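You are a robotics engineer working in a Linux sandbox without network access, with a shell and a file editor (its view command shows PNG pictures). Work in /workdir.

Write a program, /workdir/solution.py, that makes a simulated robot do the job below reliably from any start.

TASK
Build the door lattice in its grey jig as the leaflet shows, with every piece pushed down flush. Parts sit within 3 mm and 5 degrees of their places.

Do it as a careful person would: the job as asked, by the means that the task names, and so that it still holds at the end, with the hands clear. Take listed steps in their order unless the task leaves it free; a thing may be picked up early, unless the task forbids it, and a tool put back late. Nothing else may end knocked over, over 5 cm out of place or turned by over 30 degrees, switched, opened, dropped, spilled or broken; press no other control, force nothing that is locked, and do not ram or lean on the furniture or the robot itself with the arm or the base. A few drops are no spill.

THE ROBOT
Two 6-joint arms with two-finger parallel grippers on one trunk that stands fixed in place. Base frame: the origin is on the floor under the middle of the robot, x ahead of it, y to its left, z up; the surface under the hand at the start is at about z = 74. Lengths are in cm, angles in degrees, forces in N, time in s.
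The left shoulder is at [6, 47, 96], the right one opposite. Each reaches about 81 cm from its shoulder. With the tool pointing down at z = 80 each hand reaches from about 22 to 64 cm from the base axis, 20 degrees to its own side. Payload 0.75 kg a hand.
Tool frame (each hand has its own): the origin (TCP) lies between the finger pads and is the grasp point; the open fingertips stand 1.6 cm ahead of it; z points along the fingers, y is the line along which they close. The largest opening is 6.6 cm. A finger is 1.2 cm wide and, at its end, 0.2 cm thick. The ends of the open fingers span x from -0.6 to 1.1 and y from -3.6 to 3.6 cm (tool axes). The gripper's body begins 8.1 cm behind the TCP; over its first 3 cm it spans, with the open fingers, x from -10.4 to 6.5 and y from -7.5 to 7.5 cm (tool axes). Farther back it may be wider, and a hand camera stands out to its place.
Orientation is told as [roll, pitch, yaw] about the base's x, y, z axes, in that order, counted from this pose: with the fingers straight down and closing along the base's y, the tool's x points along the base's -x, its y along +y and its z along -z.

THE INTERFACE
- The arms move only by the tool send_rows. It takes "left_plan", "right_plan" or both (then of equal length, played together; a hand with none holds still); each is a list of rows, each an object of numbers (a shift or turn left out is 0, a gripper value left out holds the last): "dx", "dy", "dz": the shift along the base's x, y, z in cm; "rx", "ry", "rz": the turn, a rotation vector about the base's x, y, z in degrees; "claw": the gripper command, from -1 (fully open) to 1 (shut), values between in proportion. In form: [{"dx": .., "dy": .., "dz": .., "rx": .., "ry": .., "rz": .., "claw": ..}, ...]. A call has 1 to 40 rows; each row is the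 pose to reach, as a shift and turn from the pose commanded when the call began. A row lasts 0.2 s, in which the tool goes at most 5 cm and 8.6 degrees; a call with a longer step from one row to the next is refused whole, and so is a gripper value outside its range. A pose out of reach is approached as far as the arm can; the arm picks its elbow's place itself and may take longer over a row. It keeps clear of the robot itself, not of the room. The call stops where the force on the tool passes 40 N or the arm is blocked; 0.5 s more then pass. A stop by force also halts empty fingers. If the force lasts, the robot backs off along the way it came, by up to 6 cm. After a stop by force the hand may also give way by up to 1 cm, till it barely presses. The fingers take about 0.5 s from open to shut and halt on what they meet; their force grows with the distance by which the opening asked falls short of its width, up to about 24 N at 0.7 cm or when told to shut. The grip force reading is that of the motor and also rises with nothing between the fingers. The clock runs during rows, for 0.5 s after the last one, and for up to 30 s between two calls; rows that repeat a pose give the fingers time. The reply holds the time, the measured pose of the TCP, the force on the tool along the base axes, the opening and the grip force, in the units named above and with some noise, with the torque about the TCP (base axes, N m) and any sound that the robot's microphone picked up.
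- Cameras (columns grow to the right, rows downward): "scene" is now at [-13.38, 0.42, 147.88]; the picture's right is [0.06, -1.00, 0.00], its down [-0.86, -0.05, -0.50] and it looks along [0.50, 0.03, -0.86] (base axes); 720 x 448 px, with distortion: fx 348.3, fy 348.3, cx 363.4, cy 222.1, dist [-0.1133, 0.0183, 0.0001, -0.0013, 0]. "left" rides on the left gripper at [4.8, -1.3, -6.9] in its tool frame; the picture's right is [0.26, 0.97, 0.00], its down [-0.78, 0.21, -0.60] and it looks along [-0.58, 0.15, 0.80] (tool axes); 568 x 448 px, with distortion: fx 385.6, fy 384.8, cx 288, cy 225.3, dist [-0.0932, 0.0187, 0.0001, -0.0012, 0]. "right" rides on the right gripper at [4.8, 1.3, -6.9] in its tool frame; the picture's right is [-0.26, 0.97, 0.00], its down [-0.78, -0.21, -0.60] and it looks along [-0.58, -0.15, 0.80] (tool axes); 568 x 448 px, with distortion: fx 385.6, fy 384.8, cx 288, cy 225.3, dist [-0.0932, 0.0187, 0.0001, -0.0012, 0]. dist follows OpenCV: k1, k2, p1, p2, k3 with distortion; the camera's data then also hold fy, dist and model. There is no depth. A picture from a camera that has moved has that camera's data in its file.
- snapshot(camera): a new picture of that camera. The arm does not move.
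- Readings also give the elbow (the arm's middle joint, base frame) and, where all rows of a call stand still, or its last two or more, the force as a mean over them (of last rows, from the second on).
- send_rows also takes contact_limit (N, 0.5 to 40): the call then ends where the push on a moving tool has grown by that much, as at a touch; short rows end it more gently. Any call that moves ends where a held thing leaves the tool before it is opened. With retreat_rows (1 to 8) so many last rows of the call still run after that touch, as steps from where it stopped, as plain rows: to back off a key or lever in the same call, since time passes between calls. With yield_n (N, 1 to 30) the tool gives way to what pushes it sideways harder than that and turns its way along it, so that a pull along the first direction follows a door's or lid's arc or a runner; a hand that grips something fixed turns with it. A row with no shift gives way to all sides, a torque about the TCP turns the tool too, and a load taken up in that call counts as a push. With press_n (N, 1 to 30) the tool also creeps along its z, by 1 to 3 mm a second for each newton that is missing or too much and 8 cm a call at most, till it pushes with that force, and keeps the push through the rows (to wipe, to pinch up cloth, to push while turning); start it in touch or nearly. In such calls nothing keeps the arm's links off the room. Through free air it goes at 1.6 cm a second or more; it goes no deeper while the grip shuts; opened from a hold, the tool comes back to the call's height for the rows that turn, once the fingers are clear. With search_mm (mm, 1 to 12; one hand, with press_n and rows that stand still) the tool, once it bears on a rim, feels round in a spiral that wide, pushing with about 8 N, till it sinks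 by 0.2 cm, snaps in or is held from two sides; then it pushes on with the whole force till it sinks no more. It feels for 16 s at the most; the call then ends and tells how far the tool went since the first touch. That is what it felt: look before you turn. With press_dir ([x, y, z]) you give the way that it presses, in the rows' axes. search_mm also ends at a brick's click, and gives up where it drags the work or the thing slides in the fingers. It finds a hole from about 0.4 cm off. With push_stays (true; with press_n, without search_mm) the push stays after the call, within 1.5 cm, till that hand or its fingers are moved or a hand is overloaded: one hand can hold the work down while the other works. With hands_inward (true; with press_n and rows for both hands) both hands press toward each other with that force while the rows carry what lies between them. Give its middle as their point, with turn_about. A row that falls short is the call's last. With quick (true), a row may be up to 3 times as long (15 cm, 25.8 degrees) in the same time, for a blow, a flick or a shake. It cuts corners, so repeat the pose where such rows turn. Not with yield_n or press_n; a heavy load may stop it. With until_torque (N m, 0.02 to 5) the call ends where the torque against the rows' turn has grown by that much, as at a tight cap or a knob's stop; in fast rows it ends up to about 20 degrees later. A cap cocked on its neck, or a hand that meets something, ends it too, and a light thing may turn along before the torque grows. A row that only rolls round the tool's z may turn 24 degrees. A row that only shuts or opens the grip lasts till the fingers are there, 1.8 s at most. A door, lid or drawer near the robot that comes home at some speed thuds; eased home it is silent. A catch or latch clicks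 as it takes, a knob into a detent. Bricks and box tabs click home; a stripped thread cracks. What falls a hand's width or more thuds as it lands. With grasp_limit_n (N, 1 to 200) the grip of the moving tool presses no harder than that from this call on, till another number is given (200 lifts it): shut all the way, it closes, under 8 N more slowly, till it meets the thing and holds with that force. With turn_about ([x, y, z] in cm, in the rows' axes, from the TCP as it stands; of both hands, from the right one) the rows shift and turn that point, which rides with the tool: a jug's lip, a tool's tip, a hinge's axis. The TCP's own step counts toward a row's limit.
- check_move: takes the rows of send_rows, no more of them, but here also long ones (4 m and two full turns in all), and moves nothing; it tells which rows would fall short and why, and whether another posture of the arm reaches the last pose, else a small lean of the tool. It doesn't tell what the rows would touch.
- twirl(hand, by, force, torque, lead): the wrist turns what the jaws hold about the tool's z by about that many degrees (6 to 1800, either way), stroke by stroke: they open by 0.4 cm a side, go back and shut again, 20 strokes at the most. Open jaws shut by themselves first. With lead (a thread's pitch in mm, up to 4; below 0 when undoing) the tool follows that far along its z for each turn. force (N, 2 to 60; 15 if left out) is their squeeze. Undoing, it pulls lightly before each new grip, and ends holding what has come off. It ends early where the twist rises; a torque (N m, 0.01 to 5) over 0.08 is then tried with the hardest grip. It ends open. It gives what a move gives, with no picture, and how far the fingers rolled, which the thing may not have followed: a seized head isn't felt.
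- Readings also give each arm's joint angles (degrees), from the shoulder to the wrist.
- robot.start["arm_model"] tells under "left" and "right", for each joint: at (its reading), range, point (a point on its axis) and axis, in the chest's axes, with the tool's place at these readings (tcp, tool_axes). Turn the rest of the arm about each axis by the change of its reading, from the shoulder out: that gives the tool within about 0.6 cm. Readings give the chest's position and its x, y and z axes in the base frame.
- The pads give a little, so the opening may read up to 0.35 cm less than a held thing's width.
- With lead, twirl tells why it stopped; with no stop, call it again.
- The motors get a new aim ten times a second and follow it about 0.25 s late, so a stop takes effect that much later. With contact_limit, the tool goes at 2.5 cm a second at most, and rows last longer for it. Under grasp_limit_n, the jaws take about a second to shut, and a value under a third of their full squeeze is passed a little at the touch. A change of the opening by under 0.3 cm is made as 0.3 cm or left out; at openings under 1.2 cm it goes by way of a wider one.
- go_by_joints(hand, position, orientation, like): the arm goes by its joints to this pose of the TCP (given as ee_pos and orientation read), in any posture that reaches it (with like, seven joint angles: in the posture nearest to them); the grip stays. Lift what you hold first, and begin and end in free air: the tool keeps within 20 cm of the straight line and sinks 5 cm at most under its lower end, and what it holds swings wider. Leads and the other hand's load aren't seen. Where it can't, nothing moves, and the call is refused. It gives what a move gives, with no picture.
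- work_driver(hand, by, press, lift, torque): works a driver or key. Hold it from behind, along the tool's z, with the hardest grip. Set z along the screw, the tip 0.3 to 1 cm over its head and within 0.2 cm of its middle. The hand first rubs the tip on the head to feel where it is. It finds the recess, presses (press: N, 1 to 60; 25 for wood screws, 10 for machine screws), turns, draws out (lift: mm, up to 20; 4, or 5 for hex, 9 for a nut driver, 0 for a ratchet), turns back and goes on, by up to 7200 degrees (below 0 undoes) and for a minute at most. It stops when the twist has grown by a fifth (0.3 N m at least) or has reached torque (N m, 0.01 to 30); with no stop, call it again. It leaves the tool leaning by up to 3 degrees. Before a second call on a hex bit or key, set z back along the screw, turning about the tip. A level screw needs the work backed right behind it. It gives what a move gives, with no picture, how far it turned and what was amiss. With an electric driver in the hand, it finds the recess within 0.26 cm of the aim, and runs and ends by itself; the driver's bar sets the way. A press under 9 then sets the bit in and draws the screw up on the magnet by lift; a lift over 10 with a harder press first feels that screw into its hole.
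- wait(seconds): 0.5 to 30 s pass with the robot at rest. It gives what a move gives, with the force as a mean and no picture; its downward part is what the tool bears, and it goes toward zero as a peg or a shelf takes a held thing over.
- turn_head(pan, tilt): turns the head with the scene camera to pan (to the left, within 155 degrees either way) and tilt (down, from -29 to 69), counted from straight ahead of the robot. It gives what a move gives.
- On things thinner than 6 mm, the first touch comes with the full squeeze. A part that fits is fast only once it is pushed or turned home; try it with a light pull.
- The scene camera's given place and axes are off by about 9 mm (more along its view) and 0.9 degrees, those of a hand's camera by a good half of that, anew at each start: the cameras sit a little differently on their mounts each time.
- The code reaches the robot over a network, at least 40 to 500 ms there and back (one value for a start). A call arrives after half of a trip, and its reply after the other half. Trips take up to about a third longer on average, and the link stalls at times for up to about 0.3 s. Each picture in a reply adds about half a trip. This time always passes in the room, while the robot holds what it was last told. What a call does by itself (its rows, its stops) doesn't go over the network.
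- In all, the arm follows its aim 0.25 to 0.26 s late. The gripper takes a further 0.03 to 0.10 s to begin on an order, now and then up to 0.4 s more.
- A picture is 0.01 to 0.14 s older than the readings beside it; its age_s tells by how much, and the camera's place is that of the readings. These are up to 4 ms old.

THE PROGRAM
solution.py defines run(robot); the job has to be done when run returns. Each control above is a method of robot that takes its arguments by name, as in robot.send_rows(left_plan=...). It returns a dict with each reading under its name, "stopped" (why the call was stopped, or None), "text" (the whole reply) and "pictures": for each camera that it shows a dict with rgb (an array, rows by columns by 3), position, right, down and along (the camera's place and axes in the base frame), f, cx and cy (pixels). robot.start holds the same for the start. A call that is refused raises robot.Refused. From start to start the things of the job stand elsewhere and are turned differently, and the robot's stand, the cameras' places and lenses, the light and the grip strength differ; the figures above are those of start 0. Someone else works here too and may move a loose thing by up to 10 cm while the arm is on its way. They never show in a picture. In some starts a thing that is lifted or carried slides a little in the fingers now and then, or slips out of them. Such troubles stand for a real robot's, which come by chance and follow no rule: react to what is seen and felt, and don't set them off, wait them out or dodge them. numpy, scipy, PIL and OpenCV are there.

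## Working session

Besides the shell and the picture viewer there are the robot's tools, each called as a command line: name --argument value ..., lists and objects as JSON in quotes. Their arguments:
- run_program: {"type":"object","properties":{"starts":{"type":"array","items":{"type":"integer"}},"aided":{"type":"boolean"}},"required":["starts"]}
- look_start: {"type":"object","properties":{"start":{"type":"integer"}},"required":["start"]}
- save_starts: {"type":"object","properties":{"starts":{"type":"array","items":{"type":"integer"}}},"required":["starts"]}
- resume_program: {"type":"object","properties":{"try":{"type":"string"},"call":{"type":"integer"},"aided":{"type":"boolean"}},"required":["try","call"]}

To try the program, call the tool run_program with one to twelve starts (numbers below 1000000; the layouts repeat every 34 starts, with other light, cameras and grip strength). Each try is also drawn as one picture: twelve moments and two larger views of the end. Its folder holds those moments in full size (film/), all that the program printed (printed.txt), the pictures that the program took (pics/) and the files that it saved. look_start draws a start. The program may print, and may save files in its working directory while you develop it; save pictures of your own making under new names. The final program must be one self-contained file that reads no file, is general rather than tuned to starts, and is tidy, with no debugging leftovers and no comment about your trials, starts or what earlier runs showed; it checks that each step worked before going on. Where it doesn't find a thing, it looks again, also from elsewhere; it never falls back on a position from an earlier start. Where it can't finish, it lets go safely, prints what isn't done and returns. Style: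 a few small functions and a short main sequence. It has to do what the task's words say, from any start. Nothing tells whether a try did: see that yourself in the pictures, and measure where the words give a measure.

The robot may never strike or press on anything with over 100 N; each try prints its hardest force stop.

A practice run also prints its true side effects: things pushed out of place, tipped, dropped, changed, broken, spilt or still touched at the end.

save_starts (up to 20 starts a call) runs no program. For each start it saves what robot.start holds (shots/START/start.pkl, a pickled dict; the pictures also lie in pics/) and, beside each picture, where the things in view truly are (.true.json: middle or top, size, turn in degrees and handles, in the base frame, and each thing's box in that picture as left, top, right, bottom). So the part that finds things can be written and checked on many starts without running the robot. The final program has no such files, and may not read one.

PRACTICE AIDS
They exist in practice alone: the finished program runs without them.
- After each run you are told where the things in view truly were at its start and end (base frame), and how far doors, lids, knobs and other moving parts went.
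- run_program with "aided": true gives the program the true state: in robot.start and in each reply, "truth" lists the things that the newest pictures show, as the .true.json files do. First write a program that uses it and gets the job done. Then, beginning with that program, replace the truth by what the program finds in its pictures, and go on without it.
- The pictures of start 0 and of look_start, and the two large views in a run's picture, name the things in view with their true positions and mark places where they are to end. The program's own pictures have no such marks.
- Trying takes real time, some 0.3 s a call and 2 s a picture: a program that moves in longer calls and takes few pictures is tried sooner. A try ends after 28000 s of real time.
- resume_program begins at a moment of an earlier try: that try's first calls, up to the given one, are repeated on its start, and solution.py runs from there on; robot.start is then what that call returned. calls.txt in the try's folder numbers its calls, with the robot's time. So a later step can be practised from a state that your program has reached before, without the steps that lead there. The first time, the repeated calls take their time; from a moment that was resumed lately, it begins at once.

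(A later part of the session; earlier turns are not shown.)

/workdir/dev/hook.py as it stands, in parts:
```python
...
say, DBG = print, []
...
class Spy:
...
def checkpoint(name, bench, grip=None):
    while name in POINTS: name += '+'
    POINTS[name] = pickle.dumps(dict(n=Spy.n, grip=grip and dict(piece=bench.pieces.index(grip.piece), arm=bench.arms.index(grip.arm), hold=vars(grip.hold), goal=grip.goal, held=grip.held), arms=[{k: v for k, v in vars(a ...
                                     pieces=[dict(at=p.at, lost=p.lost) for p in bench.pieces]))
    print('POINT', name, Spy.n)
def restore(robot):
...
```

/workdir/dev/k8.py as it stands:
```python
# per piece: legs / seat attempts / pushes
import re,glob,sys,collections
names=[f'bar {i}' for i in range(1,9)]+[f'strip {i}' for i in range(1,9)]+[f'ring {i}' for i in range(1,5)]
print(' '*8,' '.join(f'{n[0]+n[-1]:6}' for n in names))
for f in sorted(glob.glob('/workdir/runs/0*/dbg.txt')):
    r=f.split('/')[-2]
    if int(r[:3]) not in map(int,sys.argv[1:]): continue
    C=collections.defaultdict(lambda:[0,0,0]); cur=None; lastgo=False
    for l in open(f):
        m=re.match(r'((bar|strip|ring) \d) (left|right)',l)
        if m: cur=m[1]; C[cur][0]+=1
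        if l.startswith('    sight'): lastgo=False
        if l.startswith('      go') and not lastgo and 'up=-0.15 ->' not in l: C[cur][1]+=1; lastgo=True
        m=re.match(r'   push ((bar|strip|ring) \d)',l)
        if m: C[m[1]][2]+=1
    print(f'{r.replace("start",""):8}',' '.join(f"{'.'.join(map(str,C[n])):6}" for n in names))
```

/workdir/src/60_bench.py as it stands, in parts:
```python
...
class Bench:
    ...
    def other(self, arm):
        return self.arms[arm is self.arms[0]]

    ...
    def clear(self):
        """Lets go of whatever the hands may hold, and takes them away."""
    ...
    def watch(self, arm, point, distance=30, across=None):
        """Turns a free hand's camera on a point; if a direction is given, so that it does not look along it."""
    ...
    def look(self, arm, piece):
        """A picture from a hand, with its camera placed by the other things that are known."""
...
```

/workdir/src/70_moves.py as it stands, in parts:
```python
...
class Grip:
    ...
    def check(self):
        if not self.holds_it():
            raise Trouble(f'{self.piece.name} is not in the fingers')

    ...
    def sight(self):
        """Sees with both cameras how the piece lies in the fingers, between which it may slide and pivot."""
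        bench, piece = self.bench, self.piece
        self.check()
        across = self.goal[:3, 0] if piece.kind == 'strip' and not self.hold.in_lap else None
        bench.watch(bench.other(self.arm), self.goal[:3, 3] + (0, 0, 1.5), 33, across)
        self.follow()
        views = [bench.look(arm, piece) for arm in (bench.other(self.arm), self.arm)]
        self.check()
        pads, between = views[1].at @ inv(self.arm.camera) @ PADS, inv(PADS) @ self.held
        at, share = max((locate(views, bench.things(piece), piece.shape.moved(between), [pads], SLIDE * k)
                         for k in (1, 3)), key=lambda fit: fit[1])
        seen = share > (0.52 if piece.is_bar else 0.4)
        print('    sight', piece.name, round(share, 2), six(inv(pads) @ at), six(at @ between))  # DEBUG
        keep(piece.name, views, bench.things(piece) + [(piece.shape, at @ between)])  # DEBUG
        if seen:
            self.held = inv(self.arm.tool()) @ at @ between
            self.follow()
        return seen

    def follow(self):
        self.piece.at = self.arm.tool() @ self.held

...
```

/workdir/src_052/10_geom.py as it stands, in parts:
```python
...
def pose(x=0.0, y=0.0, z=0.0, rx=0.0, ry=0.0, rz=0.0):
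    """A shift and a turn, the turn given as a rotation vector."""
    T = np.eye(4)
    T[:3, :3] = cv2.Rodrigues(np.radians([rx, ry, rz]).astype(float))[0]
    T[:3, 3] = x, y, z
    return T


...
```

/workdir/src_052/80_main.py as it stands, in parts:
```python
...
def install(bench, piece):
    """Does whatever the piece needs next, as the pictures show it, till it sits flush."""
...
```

run_program --starts '[106,73,102,105,107,110,111,114]'

```text
start 106: the program ran to its end; ended at 2872 s after 1423 calls; force stops 1, the hardest at 40 N; side effects: none; picture: runs/055_start106/film.png
truly, at the start (base frame, cm): 
truly, at the end (base frame, cm): frame bar middle [66.5, -3.0, 76.0], turned -90.0 degrees; lattice strip middle [59.6, -3.0, 76.0], turned -90.0 degrees; lattice strip middle [53.0, -3.0, 76.0], turned -90.0 degrees; frame bar middle [46.1, -3.1, 76.0], turned -90.0 degrees; frame bar middle [56.3, 7.2, 76.1], turned 0.0 degrees; lattice strip middle [56.3, 0.3, 76.0], turned 0.0 degrees; lattice strip middle [56.3, -6.3, 76.1], turned -180.0 degrees; frame bar middle [56.3, -13.2, 76.1], turned 180.0 degrees; diagonal brace middle [62.9, 3.6, 76.0], turned 45.0 degrees; diagonal brace middle [62.9, 3.6, 76.0], turned 135.0 degrees; diagonal brace middle [62.9, -9.6, 76.0], turned -45.0 degrees; diagonal brace middle [62.9, -9.6, 76.0], turned 44.0 degrees; diagonal brace middle [49.8, 3.5, 76.0], turned 135.0 degrees; diagonal brace middle [49.7, 3.6, 76.0], turned 45.0 degrees; diagonal brace middle [49.7, -9.6, 76.0], turned 45.0 degrees; diagonal brace middle [49.7, -9.6, 76.0], turned -45.0 degrees
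All pieces sit flush in the jig. calls 1423 stops 1 ['strip 8: the right arm was stopped']

start 73: the program ran to its end; ended at 3270 s after 1869 calls; force stops 0; side effects: none; picture: runs/055_start73/film.png
truly, at the start (base frame, cm): 
truly, at the end (base frame, cm): frame bar middle [66.5, -2.9, 76.0], turned -90.0 degrees; lattice strip middle [59.6, -3.0, 76.0], turned -90.0 degrees; lattice strip middle [53.0, -3.0, 76.0], turned -90.0 degrees; frame bar middle [46.1, -3.0, 76.0], turned -90.0 degrees; frame bar middle [56.3, 7.2, 76.1], turned 0.0 degrees; lattice strip middle [56.3, 0.3, 76.0], turned 0.0 degrees; lattice strip middle [56.3, -6.3, 76.0], turned -180.0 degrees; frame bar middle [56.3, -13.2, 76.1], turned -180.0 degrees; diagonal brace middle [62.9, 3.6, 76.1], turned 45.0 degrees; diagonal brace middle [62.9, 3.6, 76.1], turned 135.0 degrees; diagonal brace middle [62.9, -9.6, 76.1], turned -46.0 degrees; diagonal brace middle [62.9, -9.6, 76.0], turned 45.0 degrees; diagonal brace middle [49.7, 3.6, 76.0], turned 135.0 degrees; diagonal brace middle [49.7, 3.6, 76.0], turned 45.0 degrees; diagonal brace middle [49.7, -9.6, 76.0], turned 45.0 degrees; diagonal brace middle [49.7, -9.6, 76.0], turned -45.0 degrees
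All pieces sit flush in the jig. calls 1869 stops 1 ['bar 8: the left arm was stopped', 'bar 8: bar 8 is not in the fingers', 'RISEN bar 7 (np.float64(0.03453794847887308), array([-0.02,  0.31]))']

start 102: the program ran to its end; ended at 3034 s after 1670 calls; force stops 0; side effects: none; picture: runs/055_start102/film.png
truly, at the start (base frame, cm): 
truly, at the end (base frame, cm): frame bar middle [66.5, -3.0, 76.0], turned -90.0 degrees; lattice strip middle [59.6, -3.0, 76.0], turned -90.0 degrees; lattice strip middle [53.0, -3.0, 76.0], turned -90.0 degrees; frame bar middle [46.1, -3.0, 76.0], turned -90.0 degrees; frame bar middle [56.3, 7.2, 76.0], turned 0.0 degrees; lattice strip middle [56.3, 0.3, 76.0], turned 0.0 degrees; lattice strip middle [56.3, -6.3, 76.0], turned -180.0 degrees; frame bar middle [56.3, -13.2, 76.0], turned 180.0 degrees; diagonal brace middle [62.9, 3.6, 76.0], turned 45.0 degrees; diagonal brace middle [62.9, 3.6, 76.0], turned 135.0 degrees; diagonal brace middle [62.9, -9.6, 76.0], turned -45.0 degrees; diagonal brace middle [62.9, -9.6, 76.0], turned 46.0 degrees; diagonal brace middle [49.7, 3.6, 76.0], turned 135.0 degrees; diagonal brace middle [49.7, 3.6, 76.0], turned 45.0 degrees; diagonal brace middle [49.7, -9.6, 76.0], turned 45.0 degrees; diagonal brace middle [49.7, -9.6, 76.0], turned -45.0 degrees
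All pieces sit flush in the jig. calls 1670 stops 0 ['bar 8: bar 8 is not in the fingers', 'RISEN bar 5 (np.float64(0.052018255912873845), array([ 0.25, -0.01]))', 'RISEN strip 5 (np.float64(0.04539518487195095), array([0.2 , 0.09]))']

start 105: the program ran to its end; ended at 2365 s after 1296 calls; force stops 0; side effects: none; picture: runs/055_start105/film.png
truly, at the start (base frame, cm): 
truly, at the end (base frame, cm): frame bar middle [66.5, -3.0, 76.0], turned -90.0 degrees; lattice strip middle [59.6, -3.0, 76.0], turned -90.0 degrees; lattice strip middle [53.0, -3.0, 76.0], turned -90.0 degrees; frame bar middle [46.1, -3.0, 76.0], turned -90.0 degrees; frame bar middle [56.3, 7.2, 76.0], turned 0.0 degrees; lattice strip middle [56.3, 0.3, 76.0], turned 0.0 degrees; lattice strip middle [56.3, -6.3, 76.0], turned -180.0 degrees; frame bar middle [56.3, -13.2, 76.0], turned 180.0 degrees; diagonal brace middle [62.9, 3.6, 76.0], turned 45.0 degrees; diagonal brace middle [62.9, 3.6, 76.0], turned 135.0 degrees; diagonal brace middle [62.9, -9.6, 76.0], turned -45.0 degrees; diagonal brace middle [62.8, -9.6, 76.0], turned 45.0 degrees; diagonal brace middle [49.7, 3.6, 76.0], turned 135.0 degrees; diagonal brace middle [49.7, 3.6, 76.0], turned 45.0 degrees; diagonal brace middle [49.7, -9.6, 76.0], turned 45.0 degrees; diagonal brace middle [49.7, -9.6, 76.0], turned -45.0 degrees
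All pieces sit flush in the jig. calls 1296 stops 0 ['RISEN strip 5 (np.float64(0.0), array([0.01, 0.01]))']

start 107: the program ran to its end; ended at 2679 s after 1346 calls; force stops 0; side effects: none; picture: runs/055_start107/film.png
truly, at the start (base frame, cm): 
truly, at the end (base frame, cm): frame bar middle [66.5, -3.0, 76.0], turned -90.0 degrees; lattice strip middle [59.6, -3.0, 76.0], turned -90.0 degrees; lattice strip middle [53.0, -3.0, 76.0], turned -90.0 degrees; frame bar middle [46.1, -3.0, 76.0], turned -90.0 degrees; frame bar middle [56.3, 7.2, 76.0], turned 0.0 degrees; lattice strip middle [56.3, 0.3, 76.0], turned 0.0 degrees; lattice strip middle [56.3, -6.3, 76.0], turned -180.0 degrees; frame bar middle [56.3, -13.2, 76.0], turned -180.0 degrees; diagonal brace middle [62.9, 3.6, 76.0], turned 45.0 degrees; diagonal brace middle [62.9, 3.6, 76.1], turned 135.0 degrees; diagonal brace middle [62.8, -9.6, 76.0], turned -45.0 degrees; diagonal brace middle [62.9, -9.6, 76.0], turned 45.0 degrees; diagonal brace middle [49.7, 3.6, 76.1], turned 135.0 degrees; diagonal brace middle [49.7, 3.6, 76.0], turned 46.0 degrees; diagonal brace middle [49.7, -9.6, 76.0], turned 45.0 degrees; diagonal brace middle [49.7, -9.6, 76.0], turned -45.0 degrees
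All pieces sit flush in the jig. calls 1346 stops 0 []

start 110: the program ran to its end; ended at 2415 s after 1365 calls; force stops 0; side effects: none; picture: runs/055_start110/film.png
truly, at the start (base frame, cm): 
truly, at the end (base frame, cm): frame bar middle [66.5, -3.0, 76.0], turned -90.0 degrees; lattice strip middle [59.6, -3.0, 76.0], turned -90.0 degrees; lattice strip middle [53.0, -3.0, 76.0], turned -90.0 degrees; frame bar middle [46.1, -3.0, 76.0], turned -90.0 degrees; frame bar middle [56.3, 7.2, 76.0], turned 0.0 degrees; lattice strip middle [56.3, 0.3, 76.0], turned 0.0 degrees; lattice strip middle [56.3, -6.3, 76.0], turned 180.0 degrees; frame bar middle [56.3, -13.2, 76.0], turned 180.0 degrees; diagonal brace middle [62.9, 3.7, 76.0], turned 45.0 degrees; diagonal brace middle [62.9, 3.6, 76.0], turned 135.0 degrees; diagonal brace middle [62.9, -9.6, 76.0], turned -45.0 degrees; diagonal brace middle [62.9, -9.6, 76.0], turned 45.0 degrees; diagonal brace middle [49.7, 3.6, 76.0], turned 135.0 degrees; diagonal brace middle [49.7, 3.6, 76.0], turned 45.0 degrees; diagonal brace middle [49.7, -9.6, 76.0], turned 44.0 degrees; diagonal brace middle [49.7, -9.6, 76.0], turned -45.0 degrees
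All pieces sit flush in the jig. calls 1365 stops 0 []

start 111: the program ran to its end; ended at 2369 s after 1367 calls; force stops 0; side effects: none; picture: runs/055_start111/film.png
truly, at the start (base frame, cm): 
truly, at the end (base frame, cm): frame bar middle [66.5, -3.0, 76.0], turned -90.0 degrees; lattice strip middle [59.6, -3.0, 76.0], turned -90.0 degrees; lattice strip middle [53.0, -3.0, 76.0], turned -90.0 degrees; frame bar middle [46.1, -3.0, 76.0], turned -90.0 degrees; frame bar middle [56.3, 7.2, 76.0], turned 0.0 degrees; lattice strip middle [56.3, 0.3, 76.0], turned 0.0 degrees; lattice strip middle [56.3, -6.3, 76.0], turned -180.0 degrees; frame bar middle [56.3, -13.2, 76.0], turned 180.0 degrees; diagonal brace middle [62.9, 3.6, 76.0], turned 45.0 degrees; diagonal brace middle [62.9, 3.6, 76.0], turned 135.0 degrees; diagonal brace middle [62.9, -9.6, 76.0], turned -45.0 degrees; diagonal brace middle [62.9, -9.6, 76.0], turned 45.0 degrees; diagonal brace middle [49.7, 3.6, 76.1], turned 135.0 degrees; diagonal brace middle [49.7, 3.6, 76.1], turned 45.0 degrees; diagonal brace middle [49.7, -9.6, 76.0], turned 45.0 degrees; diagonal brace middle [49.7, -9.6, 76.0], turned -45.0 degrees
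All pieces sit flush in the jig. calls 1367 stops 0 []

start 114: the program ran to its end; ended at 2758 s after 1518 calls; force stops 0; side effects: none; picture: runs/055_start114/film.png
truly, at the start (base frame, cm): 
truly, at the end (base frame, cm): frame bar middle [66.5, -3.0, 76.0], turned -90.0 degrees; lattice strip middle [59.6, -3.0, 76.0], turned -90.0 degrees; lattice strip middle [53.0, -3.0, 76.0], turned -90.0 degrees; frame bar middle [46.1, -3.0, 76.0], turned -90.0 degrees; frame bar middle [56.3, 7.2, 76.1], turned 0.0 degrees; lattice strip middle [56.3, 0.3, 76.1], turned 0.0 degrees; lattice strip middle [56.3, -6.3, 76.1], turned 180.0 degrees; frame bar middle [56.3, -13.2, 76.1], turned -180.0 degrees; diagonal brace middle [62.9, 3.6, 76.0], turned 45.0 degrees; diagonal brace middle [62.9, 3.6, 76.0], turned 135.0 degrees; diagonal brace middle [62.8, -9.6, 76.0], turned -45.0 degrees; diagonal brace middle [62.9, -9.6, 76.0], turned 45.0 degrees; diagonal brace middle [49.7, 3.6, 76.0], turned 135.0 degrees; diagonal brace middle [49.7, 3.6, 76.1], turned 46.0 degrees; diagonal brace middle [49.7, -9.6, 76.0], turned 45.0 degrees; diagonal brace middle [49.7, -9.6, 76.1], turned -46.0 degrees
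All pieces sit flush in the jig. calls 1518 stops 0 ['bar 8: bar 8 is not in the fingers', 'RISEN strip 5 (np.float64(0.0), array([0., 0.]))']
```

```bash
cd /workdir; cat dev/ends.py; python3 dev/ends.py 4 055_start106 055_start73 055_start102 055_start105 055_start107 055_start110 055_start111 055_start114; python3 dev/k8.py 55; grep -H "end stop" runs/055*/dbg.txt | cut -c6-; python3 dev/k3.py 055_start106 'ring 3'; python3 dev/k3.py 055_start73 'ring 3'
```

```text
# ends.py run... : last hand pictures of runs
import sys,glob,cv2,numpy as np
sys.path.insert(0,'/workdir/dev')
from mont import mont
ims=[]
for r in sys.argv[2:]:
    fs=sorted(glob.glob(f'/workdir/runs/{r}/pics/*.png'),key=lambda s:int(s.split('/')[-1].split('_')[0]))
    im=cv2.imread(fs[-1])[::-1,::-1].copy(); cv2.putText(im,r,(5,22),0,0.7,(0,255,255),2); ims.append(im)
mont(ims,int(sys.argv[1]),'/workdir/tmp/s.png')
         b1     b2     b3     b4     b5     b6     b7     b8     s1     s2     s3     s4     s5     s6     s7     s8     r1     r2     r3     r4    
055_102  3.2.0  2.1.0  2.2.0  1.1.0  2.3.18 1.2.1  2.2.1  3.2.1  1.1.3  1.1.1  2.1.1  1.1.1  2.1.1  1.1.3  1.1.1  1.1.1  1.1.0  1.1.0  1.1.1  1.1.0 
055_105  2.1.0  2.1.0  1.1.0  1.1.0  1.2.4  1.2.1  2.2.2  2.2.1  1.1.1  1.1.1  2.1.1  1.1.3  2.1.1  1.1.1  1.2.3  1.1.1  1.1.0  1.1.0  2.1.0  1.1.0 
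055_106  2.1.0  2.1.0  1.1.0  1.1.0  1.2.3  1.2.1  2.2.3  2.2.1  1.1.3  1.1.1  2.1.1  1.1.2  2.1.5  1.1.1  1.1.2  2.3.1  1.1.0  1.1.0  1.1.0  1.1.0 
055_107  2.1.0  2.1.0  1.1.0  1.1.0  1.2.4  1.3.2  2.2.1  2.2.0  1.1.1  1.1.2  2.1.3  1.1.2  2.1.1  1.1.1  1.1.2  1.2.1  1.1.0  1.1.1  2.1.0  1.1.0 
055_110  2.1.0  2.1.0  1.1.0  1.1.0  1.2.5  1.2.1  2.2.1  2.2.1  1.2.3  1.1.1  2.1.2  1.1.1  2.1.1  1.1.3  1.2.1  1.1.1  1.1.0  1.1.0  1.1.0  1.1.0 
055_111  2.1.0  2.1.0  2.2.0  1.1.0  1.2.4  1.2.1  2.3.1  2.2.1  1.1.3  1.1.1  2.1.3  1.1.1  2.1.1  1.1.1  1.1.1  1.2.1  1.1.0  1.1.0  1.1.0  1.1.0 
055_114  2.1.0  2.1.0  1.1.0  1.1.0  1.2.4  1.2.1  2.2.1  4.5.1  1.1.4  1.2.1  2.1.1  1.1.3  2.1.3  1.1.4  1.1.2  1.1.3  1.1.0  1.1.0  1.1.0  1.1.0 
055_73   2.1.0  2.1.0  1.1.0  1.1.0  2.3.12 1.2.1  2.2.2  4.3.1  1.1.3  4.12.2 2.1.1  1.1.1  2.1.1  1.1.1  2.2.3  1.1.1  1.1.0  1.1.0  2.1.0  1.1.0 
055_start102/dbg.txt:  end stop left 69.9 70.55928974777856 [ 4.63 -4.    7.89]
055_start102/dbg.txt:  end stop right 69.9 70.58614634268204 [4.64 9.77 8.11]
055_start105/dbg.txt:  end stop left 68.10000000000001 67.79797561978565 [ 4.46 -4.41 10.57]
055_start105/dbg.txt:  end stop right 68.10000000000001 67.71144943811642 [ 4.08 10.92 10.83]
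055_start106/dbg.txt:  end stop left 69.9 70.52389209316534 [ 4.25 -4.16  7.87]
055_start106/dbg.txt:  end stop right 69.9 70.09648235187005 [ 4.29 10.38  8.2 ]
055_start107/dbg.txt:  end stop left 69.9 69.89091692897048 [ 3.74 -4.99  9.09]
055_start107/dbg.txt:  end stop right 68.7 67.79894771575078 [ 5.03 10.27 10.96]
055_start110/dbg.txt:  end stop left 69.9 70.28605122138079 [ 3.96 -4.65  8.04]
055_start110/dbg.txt:  end stop right 69.9 70.64576350344227 [ 4.52 10.01  8.15]
055_start111/dbg.txt:  end stop left 69.9 70.27121515887575 [ 5.22 -3.15  7.64]
055_start111/dbg.txt:  end stop right 69.9 70.23139485121449 [4.74 9.54 8.58]
055_start114/dbg.txt:  end stop left 69.9 70.56271001008719 [ 3.34 -5.5   7.83]
055_start114/dbg.txt:  end stop right 69.9 70.4297911619651 [ 3.71 11.3   8.25]
055_start73/dbg.txt:  end stop left 69.9 70.36276153260559 [ 3.69 -4.93  8.7 ]
055_start73/dbg.txt:  end stop right 68.10000000000001 67.79022520333427 [ 5.01 10.28 11.32]
== 055_start106 ring 3
 M113 0.0(0.1,-35.2,-0.86 y-1 p-1 r-0) k0.87 k0.89 M114 0.98(18.8,-33.7,-1.23 y12 p0 r0)
right (0, 0, 0, 90, 34) ->0.,-6.6 c3.4: M115 0.99(18.8,-33.7,-1.24 y12 p0 r0) g4.92 S116 0.95(-0.2,-6.4,2.80 y-45 p0 r-0) S117 0.95(0.0,-6.6,0.98 y-45 p-0 r0) M118 1.0(0.0,-6.6,-0.11 y-45 p1 r0)
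== 055_start73 ring 3
 M174 0.0(0.3,-35.2,-0.90 y-0 p-4 r-1) k0.74 k0.87 M175 0.99(21.7,-36.6,-1.36 y23 p-0 r0)
right (0, 0.0, -1.3, 90, 41) ->-20.,0. c10.5: M176 0.98(21.9,-36.5,-1.35 y23 p0 r-0) g4.9 S177 0.98(-20.3,0.3,2.89 y45 p-0 r-0)
right (0, 0, 0, 90, 10) ->0.,-6.6 c1.2: M178 1.0(-20.0,0.1,-1.30 y45 p0 r0) g4.9 S179 0.82(-0.3,-7.1,2.26 y-45 p0 r-0) S180 0.86(-0.0,-6.6,0.36 y-45 p0 r-0) M181 1.0(-0.0,-6.6,-0.09 y45 p0 r-0)
```

View /workdir/tmp/s.png

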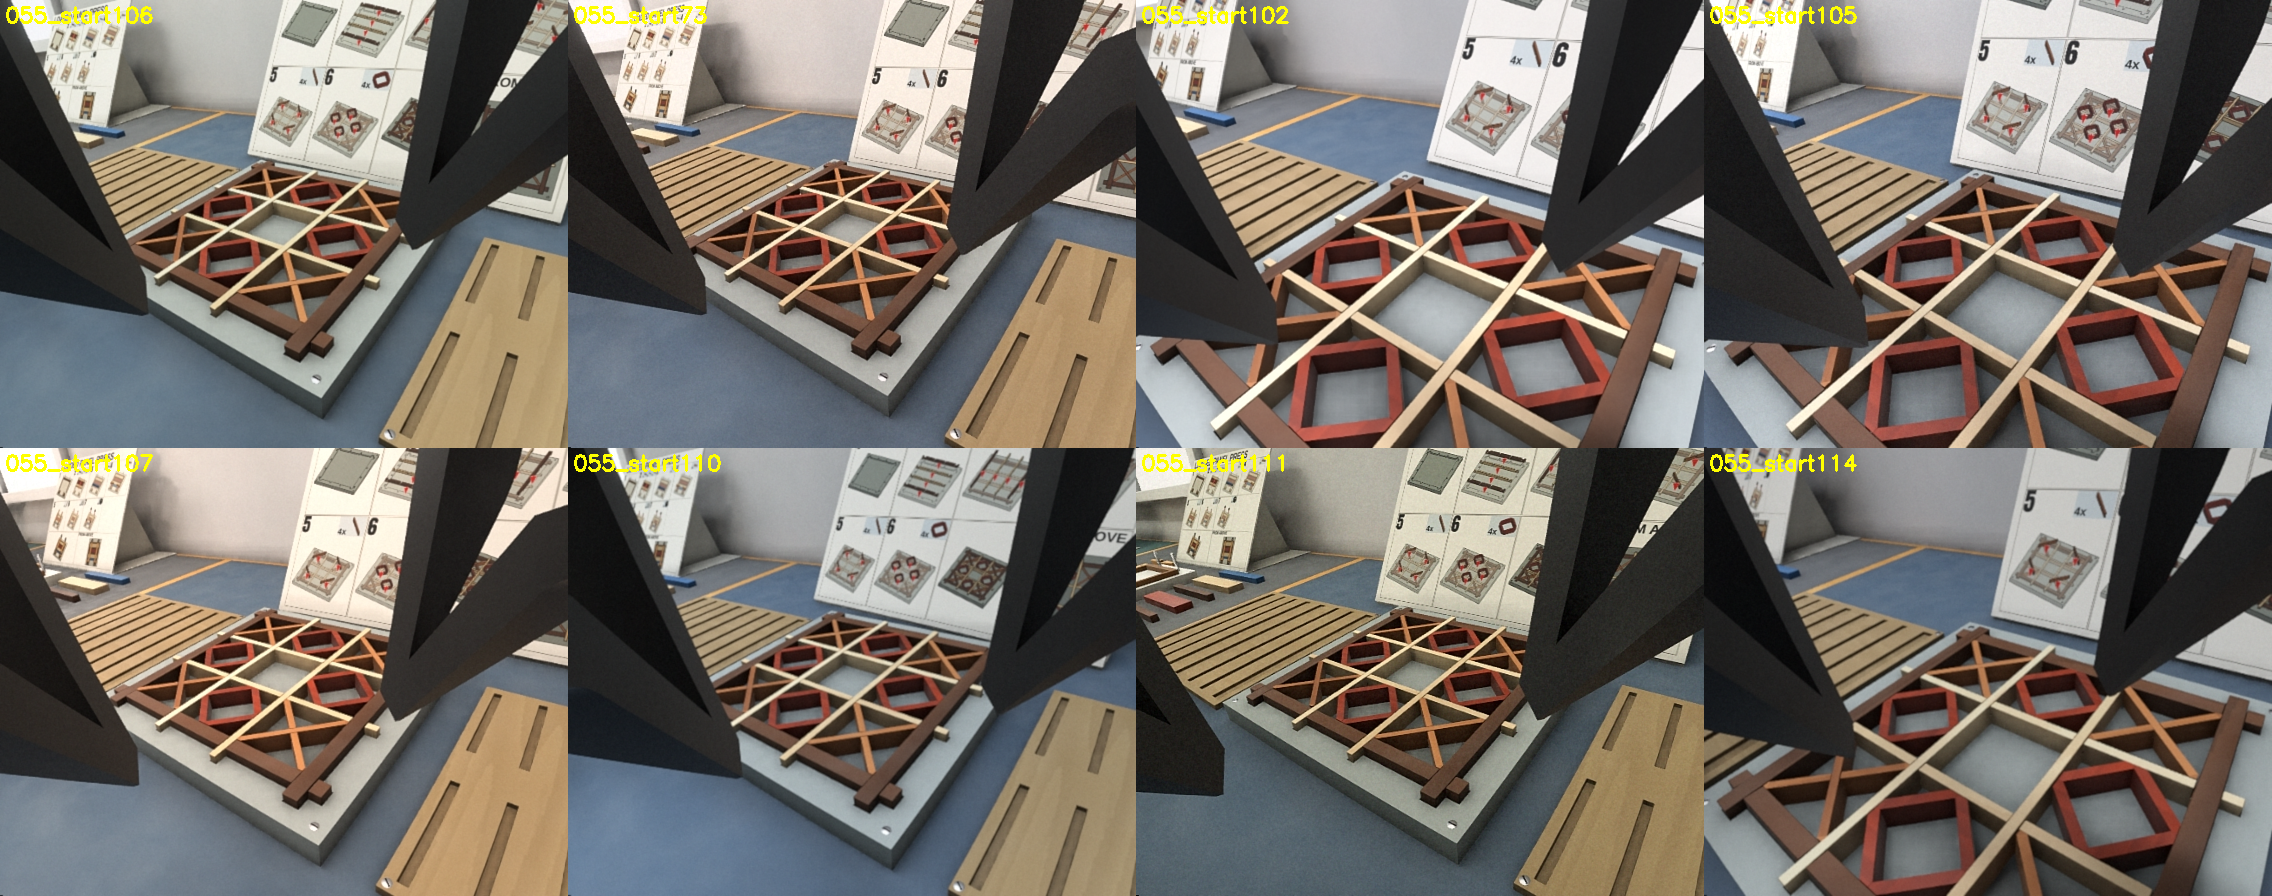

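```bash
cd /workdir && for s in 73 102 114; do python3 dev/k3.py 055_start$s 'bar 8' 30 640; done; python3 dev/k3.py 055_start73 'strip 2' 30 420; python3 dev/k3.py 055_start102 'bar 5' 30 900; python3 dev/k3.py 055_start106 'strip 8' 30 600
```

```text
== 055_start73 bar 8
left (0, 0, 0, 180, 10) ->-19.,0. c5.3: M51 0.88(-0.5,41.9,-1.00 y0 p-0 r0) g1.12 !!STOP 673 stopped in row 6 (left hand): the held thing left the tool; the commanded pose is now the measured on T:e left arm was stopped M52 0.0(-2.8,38.0,0.84 y170 p-2 r-2) k0.73 k0.74 M53 0.59(-0.9,42.5,-0.95 y-5 p-0 r-173)
left (180, 6.7, 0.0, 0, 0) ->-19.,0. c3.3: M54 0.47(-0.9,42.5,-0.95 y-5 p-0 r-173) g1.51 T: is not in the fingers M55 0.67(-1.0,42.5,-0.95 y-6 p0 r6) k0.74 M56 0.9(-0.9,42.6,-0.83 y-6 p0 r-90)
left (90, 6.7, 0.0, 0, 0) ->-19.,0. c3.3: M57 0.81(-0.9,42.6,-0.81 y-6 p0 r-90) g1.51 S58 0.85(-19.5,-0.2,2.93 y180 p0 r-45)
right (0, 1.5, 0.0, 180, 0) ->0.,-10.2 c1.9: g1.14 S59 0.75(0.1,-10.5,2.53 y-180 p-0 r1) S60 0.78(0.0,-10.1,1.26 y-179 p-1 r-0) S61 0.75(0.1,-10.2,0.61 y-179 p-0 r0) M62 0.97(0.0,-10.2,0.63 y0 p-0 r-0) P M63 1.0(0.0,-10.2,-0.09 y0 p-0 r-2) M64 1.0(10.2,0.0,-0.13 y90 p0 r-2) M65 1.0(3.3,0.0,-0.12 y90 p-0 r-0) M66 1.0(-3.3,0.0,-0.07 y90 p-0 r-2) M67 0.98(-10.2,0.0,-0.09 y90 p0 r6) M68 1.0(0.0,10.2,-0.07 y0 p-0 r2) M69 0.93(0.0,3.3,-0.05 y-0 p0 r1) M70 0.89(0.0,-3.3,0.05 y0 p-1 r0) M71 0.88(0.0,-3.3,0.05 y0 p-1 r0) P M72 0.98(0.0,-3.3,-0.08 y0 p-0 r1)
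== 055_start102 bar 8
left (0, 0, 0, 0, 10) ->-19.,0. c5.3: M68 0.89(-0.5,41.9,-1.00 y0 p0 r0) g1.1 S69 0.88(-19.1,-0.0,3.00 y-90 p-0 r1)
right (0, 0, 0, 0, 10) ->0.,-10.2 c1.3: M70 0.96(-19.0,0.1,-1.31 y-90 p0 r-0) g0.0 T: is not in the fingers M71 0.0(-19.7,0.2,-1.55 y91 p-1 r0) k0.99 k0.99 M72 0.97(-15.5,6.4,-1.34 y-90 p0 r-2)
right (0, 1.5, 0.0, 180, 10) ->0.,-10.2 c1.6: M73 0.95(-15.5,6.5,-1.35 y-90 p0 r-2) g1.1 S74 0.71(0.0,-10.4,3.15 y180 p0 r0) S75 0.72(0.1,-10.2,1.06 y-180 p0 r-0) M76 0.92(0.1,-10.2,0.61 y0 p-0 r-1) P M77 1.0(0.1,-10.2,-0.10 y0 p-0 r-1) M78 0.99(10.2,0.0,-0.12 y90 p-0 r-1) M79 1.0(3.3,-0.0,-0.12 y90 p0 r-1) M80 1.0(-3.3,0.0,-0.08 y90 p-0 r-3) M81 0.99(-10.2,0.0,-0.09 y90 p-0 r4) M82 0.98(0.0,10.2,0.02 y0 p1 r1) M83 1.0(0.0,3.3,-0.08 y-0 p0 r-0) M84 1.0(0.0,-3.3,-0.10 y0 p-0 r-0) M85 1.0(0.0,10.2,0.04 y0 p1 r1) P M86 0.99(0.0,10.2,-0.16 y0 p0 r0)
== 055_start114 bar 8
left (0, 0, 0, 180, 10) ->-19.,0. c5.2: M36 0.89(-0.5,41.9,-1.00 y0 p-0 r0) g1.12 S37 0.81(-19.2,0.1,2.79 y90 p0 r0)
right (0, 0, 0, 0, 10) ->0.,-10.2 c1.2: M38 0.97(-18.9,-0.2,-1.31 y90 p-0 r0) g0.0 T: is not in the fingers M39 0.0(-19.4,-0.4,-1.02 y90 p-1 r0) k0.98 k0.98 M40 0.89(-23.9,6.8,-1.23 y-90 p0 r-1)
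right (0, 0, 0, 180, 10) ->0.,-10.2 c1.2: M41 0.91(-23.9,6.9,-1.24 y-90 p0 r-1) g1.12 S42 0.59(-0.0,-10.3,2.88 y-180 p0 r0) S43 0.68(-0.1,-10.3,0.86 y179 p0 r0) S44 0.65(-0.0,-10.3,0.95 y180 p1 r0) S45 0.65(-0.0,-10.3,1.04 y179 p0 r-0) M46 0.86(-0.0,-10.3,0.79 y-0 p0 r-0)
right (0, 1.5, 0.0, 180, 10) ->0.,-10.2 c1.5: M47 0.95(-0.0,-10.3,0.79 y-1 p0 r-0) g1.12 S48 0.69(-0.0,-10.2,0.97 y179 p0 r-0) M49 0.95(0.0,-10.2,0.58 y-0 p-0 r-1) M50 0.99(10.2,0.0,-0.13 y90 p-0 r-2) M51 1.0(3.3,0.0,-0.05 y90 p0 r-3) M52 1.0(-3.3,-0.0,-0.08 y90 p0 r-3) M53 0.98(-10.2,0.0,-0.06 y90 p-0 r5) M54 0.99(0.0,10.2,-0.04 y0 p0 r1) M55 0.99(0.0,3.3,-0.08 y-0 p-0 r0) M56 0.97(0.0,-3.3,-0.01 y-0 p-0 r1) P M57 0.98(0.0,-10.2,-0.05 y-0 p-0 r-1)
== 055_start73 strip 2
right (0, 2.2, -0.4, -90, 25) ->6.6,-6.6 c12.9: M80 0.97(-7.7,-21.2,-1.00 y0 p-0 r-0) TH0.98 0.01 -0.01 -0.01 g3.79 S82 0.95(6.4,-6.4,2.16 y135 p1 r3) S83 0.96(6.8,-6.6,1.23 y135 p-0 r-1) S84 0.94(6.8,-6.5,1.10 y135 p-0 r-0) S85 0.89(6.8,-6.6,1.16 y135 p-0 r-1) S86 0.95(-19.8,0.0,2.63 y92 p-1 r-7)
right (0, 2.2, -0.4, -90, 30) ->6.6,-6.6 c12.8: M87 0.99(-20.2,0.2,-1.30 y91 p0 r-0) TH0.99 -0.05 -0.04 -0.04 g3.79 S89 0.86(6.6,-6.7,2.11 y135 p0 r0) S90 0.85(6.7,-6.4,1.10 y135 p-0 r-0) S91 0.91(6.8,-6.4,1.11 y135 p-0 r-2) S92 0.94(6.8,-6.4,1.11 y136 p-0 r-2) S93 0.96(-20.2,0.1,2.60 y90 p-0 r-3)
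right (0, 2.2, -0.4, -90, 25) ->6.6,-6.6 c13.0: M94 1.0(-20.0,-0.1,-1.30 y90 p-0 r0) TH0.93 -0.03 -0.04 -0.02 g3.79 S96 0.85(6.8,-6.6,2.05 y135 p0 r1) S97 0.88(6.8,-6.4,0.96 y135 p-0 r0) S98 0.92(6.8,-6.4,0.99 y136 p-0 r-3) S99 0.92(6.8,-6.4,1.02 y135 p-0 r-4) S100 0.84(-20.4,-0.1,2.94 y135 p0 r-3)
right (0, 2.2, -0.4, -90, 25) ->6.6,-6.6 c13.5: M101 0.95(-19.9,0.1,-1.30 y136 p0 r-0) TH0.98 -0.12 0.05 -0.04 g3.79 S103 0.84(6.8,-6.7,2.14 y135 p0 r0) S104 0.92(6.7,-6.4,1.09 y136 p-1 r1) S105 0.92(6.8,-6.4,0.88 y136 p-1 r-3) S106 0.9(6.6,-6.5,1.15 y135 p-0 r-6) M107 0.99(6.6,-6.6,1.08 y135 p-1 r-6) M108 0.99(10.2,-0.0,-0.11 y90 p0 r-2) M109 1.0(3.3,-0.0,-0.13 y90 p0 r-1) M110 1.0(-3.3,-0.0,-0.11 y90 p-0 r-1) M111 
== 055_start102 bar 5
left (0, 0, 0, 0, 20) ->0.,10.2 c2.1: M28 0.92(-0.5,31.6,-1.01 y-0 p-0 r0) g1.1 S29 0.79(-0.2,10.1,2.87 y-0 p-0 r1) S30 0.68(0.0,10.2,1.26 y-0 p0 r-0) M31 0.82(0.0,10.3,0.97 y-0 p0 r1) P M32 0.88(0.1,10.2,0.83 y-0 p1 r4) P M33 0.87(0.1,10.2,0.63 y-0 p-0 r3) P M34 0.9(-0.0,10.2,0.64 y0 p2 r4) P M35 0.95(-0.0,10.2,0.32 y0 p2 r4) P M36 0.97(-0.0,10.2,0.31 y0 p1 r4) P M37 0.97(-0.0,10.2,0.31 y0 p1 r4) P M38 0.97(-0.0,10.2,0.31 y-0 p1 r4) P M39 0.98(-0.0,10.2,0.30 y-0 p1 r4) P M40 0.98(-0.0,10.2,0.31 y-0 p1 r4)
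left (0, 1.5, 0.0, 180, 20) ->0.,10.2 c2.3: M41 1.0(-0.0,10.2,0.30 y-0 p1 r4) g1.12 S42 0.73(0.1,10.2,0.33 y180 p-1 r0) M43 0.94(0.0,10.2,0.30 y180 p-2 r-2) P M44 0.88(-0.0,10.2,0.42 y0 p-1 r-0) P M45 0.93(-0.0,10.2,0.29 y0 p2 r0) P M46 0.97(-0.0,10.2,0.12 y0 p1 r0) P M47 0.98(-0.0,10.2,0.12 y-0 p1 r0) P M48 0.97(-0.0,10.2,0.11 y0 p1 r0) P M49 0.98(-0.0,10.2,0.11 y0 p1 r0) P M50 0.99(-0.0,10.2,0.07 y0 p1 r1) P M51 0.99(-0.0,10.2,0.06 y0 p1 r0) M52 1.0(10.2,0.0,-0.11 y90 p-0 r0) M53 1.0(3.3,-0.0,-0.12 y90 p0 r-0) M54 0.99(-3.3,-0.0,-0.11 y90 p0 r-0) M55 0.99(-10.3,-0.0,-0.09 y90 p0 r2)
== 055_start106 strip 8
right (0, 0.0, 0.0, 0, 0) ->-6.6,-6.6 c1.4: M92 0.94(4.3,-28.4,-1.00 y-0 p-0 r-0) g0.46 S93 0.7(-7.0,-6.6,2.78 y-45 p-0 r-1) S94 0.83(-6.5,-6.7,1.24 y-45 p1 r-0) M95 0.95(-6.5,-6.7,1.37 y-45 p2 r1)
right (0, 0.0, 0.0, 180, 0) ->-6.6,-6.6 c1.8: M96 0.96(-6.5,-6.7,1.36 y-45 p2 r1) g0.46 S97 0.83(-6.7,-6.4,1.44 y135 p2 r-1) S98 0.85(-6.6,-6.6,1.28 y135 p-0 r0) M99 0.96(-6.5,-6.6,1.33 y135 p-0 r-1) P !!STOP 1202 stopped in row 3 (right hand): the force on the tool passed its limit at 40 N (the readings are from T: right arm was stopped M100 0.98(-6.6,-6.6,-0.11 y135 p-0 r-1)
```

```bash
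cd /workdir && cat dev/s2.py; grep -n "# 9[01] call" -B12 runs/055_start73/dbg.txt | cut -c1-200
```

```text
# s2.py half scale cols run:k:view[:raw] ... : crops around the measured piece, with its outline
exec(open('/workdir/dev/util.py').read())
ims=[];C={}; half,scale=int(sys.argv[1]),int(sys.argv[2])
for a in sys.argv[4:]:
    run,k,i,*raw=a.split(':')
    if run not in C: C[run]=load(run)
    vs,th=seen_views(C[run][0],C[run][4][int(k)]); v=vs[int(i)]
    im=overlay(v,th,[len(th)-1],scale,False,dots=not raw)
    u=(v.pixels(carry(inv(v.at),th[-1][1][:3,3]))*scale).astype(int); h=half*scale
    im=cv2.copyMakeBorder(im,h,h,h,h,0); u=np.clip(u,0,np.array(im.shape[1::-1])-2*h-1)
    im=np.ascontiguousarray(im[u[1]:u[1]+2*h,u[0]:u[0]+2*h][::-1,::-1]); cv2.putText(im,a[4:],(5,20),0,0.6,(0,255,255),2); ims.append(im)
mont(ims,int(sys.argv[3]),'/workdir/tmp/s.png')
711-POINT strip 2 held+ 967
712-    look left [-0.04 -0.24  0.02 -0.35  0.09 -0.04]
713-    look right [-0.03 -0.03 -0.03  0.1   0.    0.02]
714-    sight strip 2 0.86 [-0.23  0.03  0.24 -0.07 -0.37  0.19] [  6.63  -6.68   2.11   0.24   0.41 134.94]
715-      # 89 call 974
716-      settle [-0.1  -0.01 -0.35]
717-      settle [ 0.07  0.08 -0.11]
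718-      go up=1.05 -> [-0.02 -0.13  1.28 -0.25  0.07  0.21] 1.28
719-      go up=1.18 ahead=0 left=0 down=0 -> [-0.02 -0.13  1.27 -0.25  0.07  0.21] 1.27
720-    look left [-0.02 -0.45  0.02 -0.66  0.02  0.42]
721-    look right [ 0.02 -0.1   0.01 -0.14  0.12 -0.12]
722-    sight strip 2 0.85 [-0.07  0.01  0.01 -0.01  0.17 -0.07] [  6.71  -6.43   1.1   -0.33  -0.17 135.42]
723:      # 90 call 982
724-      settle [ 0.01  0.13 -0.53]
725-      settle [-0.03  0.08 -0.52]
726-      settle [-0.06  0.07 -0.21]
727-      settle [ 0.01 -0.12  0.32]
728-      go up=1.05 -> [ 0.04 -0.16  1.24 -0.31  0.1   0.27] 1.24
729-      go up=1.14 ahead=0 left=0 down=0 -> [ 0.05 -0.14  1.26 -0.22  0.1   0.37] 1.26
730-    look left [ 0.1  -0.1  -0.01 -0.18 -0.09  0.03]
731-    look right [-0.06 -0.08  0.13 -0.08  0.28 -0.1 ]
732-    sight strip 2 0.91 [-0.05 -0.05 -0.04 -0.11 -1.36  0.08] [  6.8   -6.42   1.11  -0.9   -1.97 135.47]
733:      # 91 call 992
```

```bash
cd /workdir && python3 dev/s2.py 90 3 3 055_start73:91:0 055_start73:91:1 055_start73:107:0 055_start73:91:0:r 055_start73:91:1:r 055_start73:107:1
```

```text
(no output)
```

View /workdir/tmp/s.png

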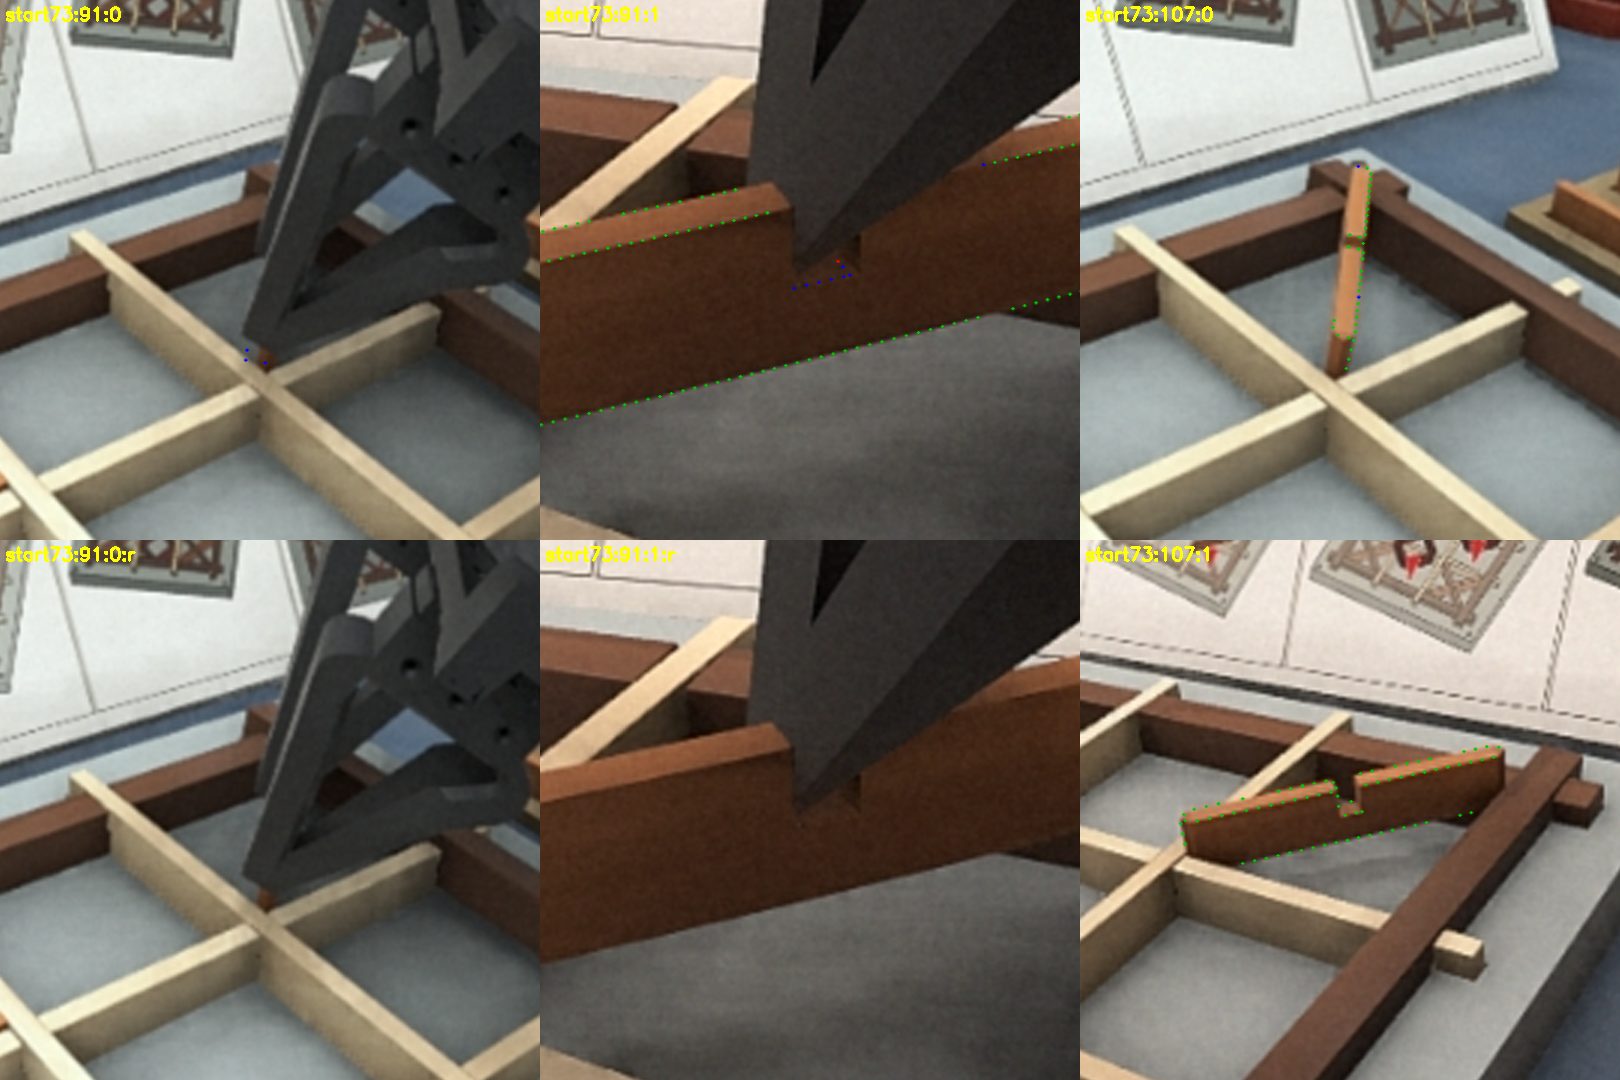

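```bash
cd /workdir && python3 - <<'E'
def sub(f,a,b):
    s=open(f).read(); assert s.count(a)==1,(f,a,s.count(a)); open(f,'w').write(s.replace(a,b))
f='src/70_moves.py'
sub(f,'''        bench, piece = self.bench, self.piece
        self.check()
        across = self.goal[:3, 0] if piece.kind == 'strip' and not self.hold.in_lap else None
        bench.watch(bench.other(self.arm), self.goal[:3, 3] + (0, 0, 1.5), 33, across)
        self.follow()
        views = [bench.look(arm, piece) for arm in (bench.other(self.arm), self.arm)]
''','''        bench, piece, watcher = self.bench, self.piece, self.bench.other(self.arm)
        self.check()
        hidden_along = (pose(rz=12 * watcher.sign * self.hold.in_lap) @ self.goal)[:3, 0]
        bench.watch(watcher, self.goal[:3, 3] + (0, 0, 1.5), 33, hidden_along if piece.kind == 'strip' else None)
        self.follow()
        views = [bench.look(arm, piece) for arm in (watcher, self.arm)]
''')
E
cat > dev/e20.py <<'E'
def main(robot):
    b = restore(robot)
    for p in b.pieces[8:10]:
        install(b, p); checkpoint(p.name + ' done', b)
    b.clear(); say('ok', Spy.n)
E
python3 dev/mk.py dev/e20.py 055_start73 'bar 8 done' 055_start114 'bar 8 done' 055_start110 'bar 8 done'
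```

```text
resume 055_start73 call 814
resume 055_start114 call 631
resume 055_start110 call 576
```

resume_program --try "055_start73" --call 814

```text
start 73: the program ran to its end; ended at 1820 s after 193 calls; force stops 0; side effects: none; picture: runs/056_start73/film.png
truly, at the start (base frame, cm): 
truly, at the end (base frame, cm): 
ok 1007
```

resume_program --try "055_start114" --call 631

```text
start 114: the program ran to its end; ended at 1403 s after 117 calls; force stops 0; side effects: none; picture: runs/057_start114/film.png
truly, at the start (base frame, cm): 
truly, at the end (base frame, cm): 
ok 748
```

resume_program --try "055_start110" --call 576

```text
start 110: the program ran to its end; ended at 1328 s after 142 calls; force stops 0; side effects: none; picture: runs/058_start110/film.png
truly, at the start (base frame, cm): 
truly, at the end (base frame, cm): 
ok 718
```

```bash
cd /workdir; for r in 056_start73 057_start114 058_start110; do python3 dev/k3.py $r 'strip 1' 30 520; python3 dev/k3.py $r 'strip 2' 30 520; done
```

```text
== 056_start73 strip 1
right (0, 2.7, 0.0, 180, 47) ->6.6,6.6 c6.9: M0 0.94(-7.7,-17.6,-1.00 y-0 p0 r-0) g0.39 S1 0.94(6.5,6.7,2.57 y-135 p-0 r1) S2 0.98(6.6,6.6,1.14 y-135 p-2 r1) M3 0.98(6.6,6.6,1.16 y45 p2 r-1) P M4 0.96(6.6,6.6,0.33 y44 p-5 r-4) P M5 0.97(6.6,6.6,0.09 y44 p-1 r-2) P M6 1.0(6.6,6.6,-0.03 y45 p1 r-4)
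== 056_start73 strip 2
right (0, 2.2, -0.4, -90, 25) ->6.6,-6.6 c12.9: M7 0.96(-7.7,-21.2,-1.00 y-0 p-0 r-0) TH0.98 -0. -0.02 0.01 g3.79 S9 0.86(6.4,-6.6,2.11 y136 p1 r2) S10 0.91(6.7,-6.5,1.17 y135 p-0 r1) M11 1.0(6.6,-6.5,1.13 y-45 p1 r-0) P M12 1.0(6.6,-6.6,0.47 y-45 p-7 r4) P M13 1.0(6.5,-6.6,0.38 y-44 p-5 r4) P M14 0.99(6.6,-6.6,0.06 y-45 p2 r3) P M15 1.0(6.6,-6.6,-0.06 y-45 p-1 r3)
== 057_start114 strip 1
right (0, 2.7, 0.0, 180, 47) ->6.6,6.6 c6.6: M0 0.95(-7.7,-17.6,-1.00 y0 p0 r-0) g0.4 S1 0.87(6.7,6.8,2.98 y-135 p-0 r-0) S2 0.95(6.7,6.5,1.18 y-135 p0 r0) M3 1.0(6.6,6.6,0.68 y46 p5 r-4) P M4 0.91(6.6,6.6,0.10 y45 p-3 r-0) P M5 1.0(6.6,6.6,-0.06 y45 p1 r-3)
== 057_start114 strip 2
right (0, 2.2, -0.4, -90, 25) ->6.6,-6.6 c12.9: M6 0.96(-7.7,-21.2,-1.00 y0 p-0 r-0) TH0.97 -0. 0.05 0.04 g3.8 S8 0.84(6.4,-6.6,2.54 y135 p-0 r-1) S9 0.92(6.6,-6.5,1.18 y135 p-1 r6) M10 1.0(6.7,-6.5,1.16 y-45 p0 r-2) P M11 1.0(6.5,-6.6,-0.09 y-45 p0 r5)
== 058_start110 strip 1
right (0, 2.7, 0.0, 180, 47) ->6.6,6.6 c6.8: M0 0.91(-7.7,-17.6,-1.00 y0 p-0 r0) g0.38 S1 0.93(6.7,6.7,3.14 y-135 p-0 r0) S2 0.97(6.6,6.6,1.05 y-135 p-3 r-0) M3 0.99(6.6,6.6,1.07 y45 p3 r-2) P M4 0.96(6.6,6.5,0.45 y45 p-8 r-1) P M5 0.98(6.7,6.6,0.01 y45 p2 r-1) P M6 1.0(6.6,6.6,-0.11 y45 p-0 r-1)
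== 058_start110 strip 2
right (0, 2.2, -0.4, -90, 30) ->6.6,-6.6 c12.9: M7 0.95(-7.7,-21.2,-1.00 y-0 p0 r-0) TH0.98 -0.04 0.03 -0.02 g3.79 S9 0.95(6.6,-6.5,2.50 y136 p-0 r-2) S10 0.89(6.7,-6.6,1.06 y135 p-0 r-1) M11 0.99(6.6,-6.5,1.05 y-45 p-0 r2) P M12 1.0(6.6,-6.6,-0.07 y-45 p0 r2)
```

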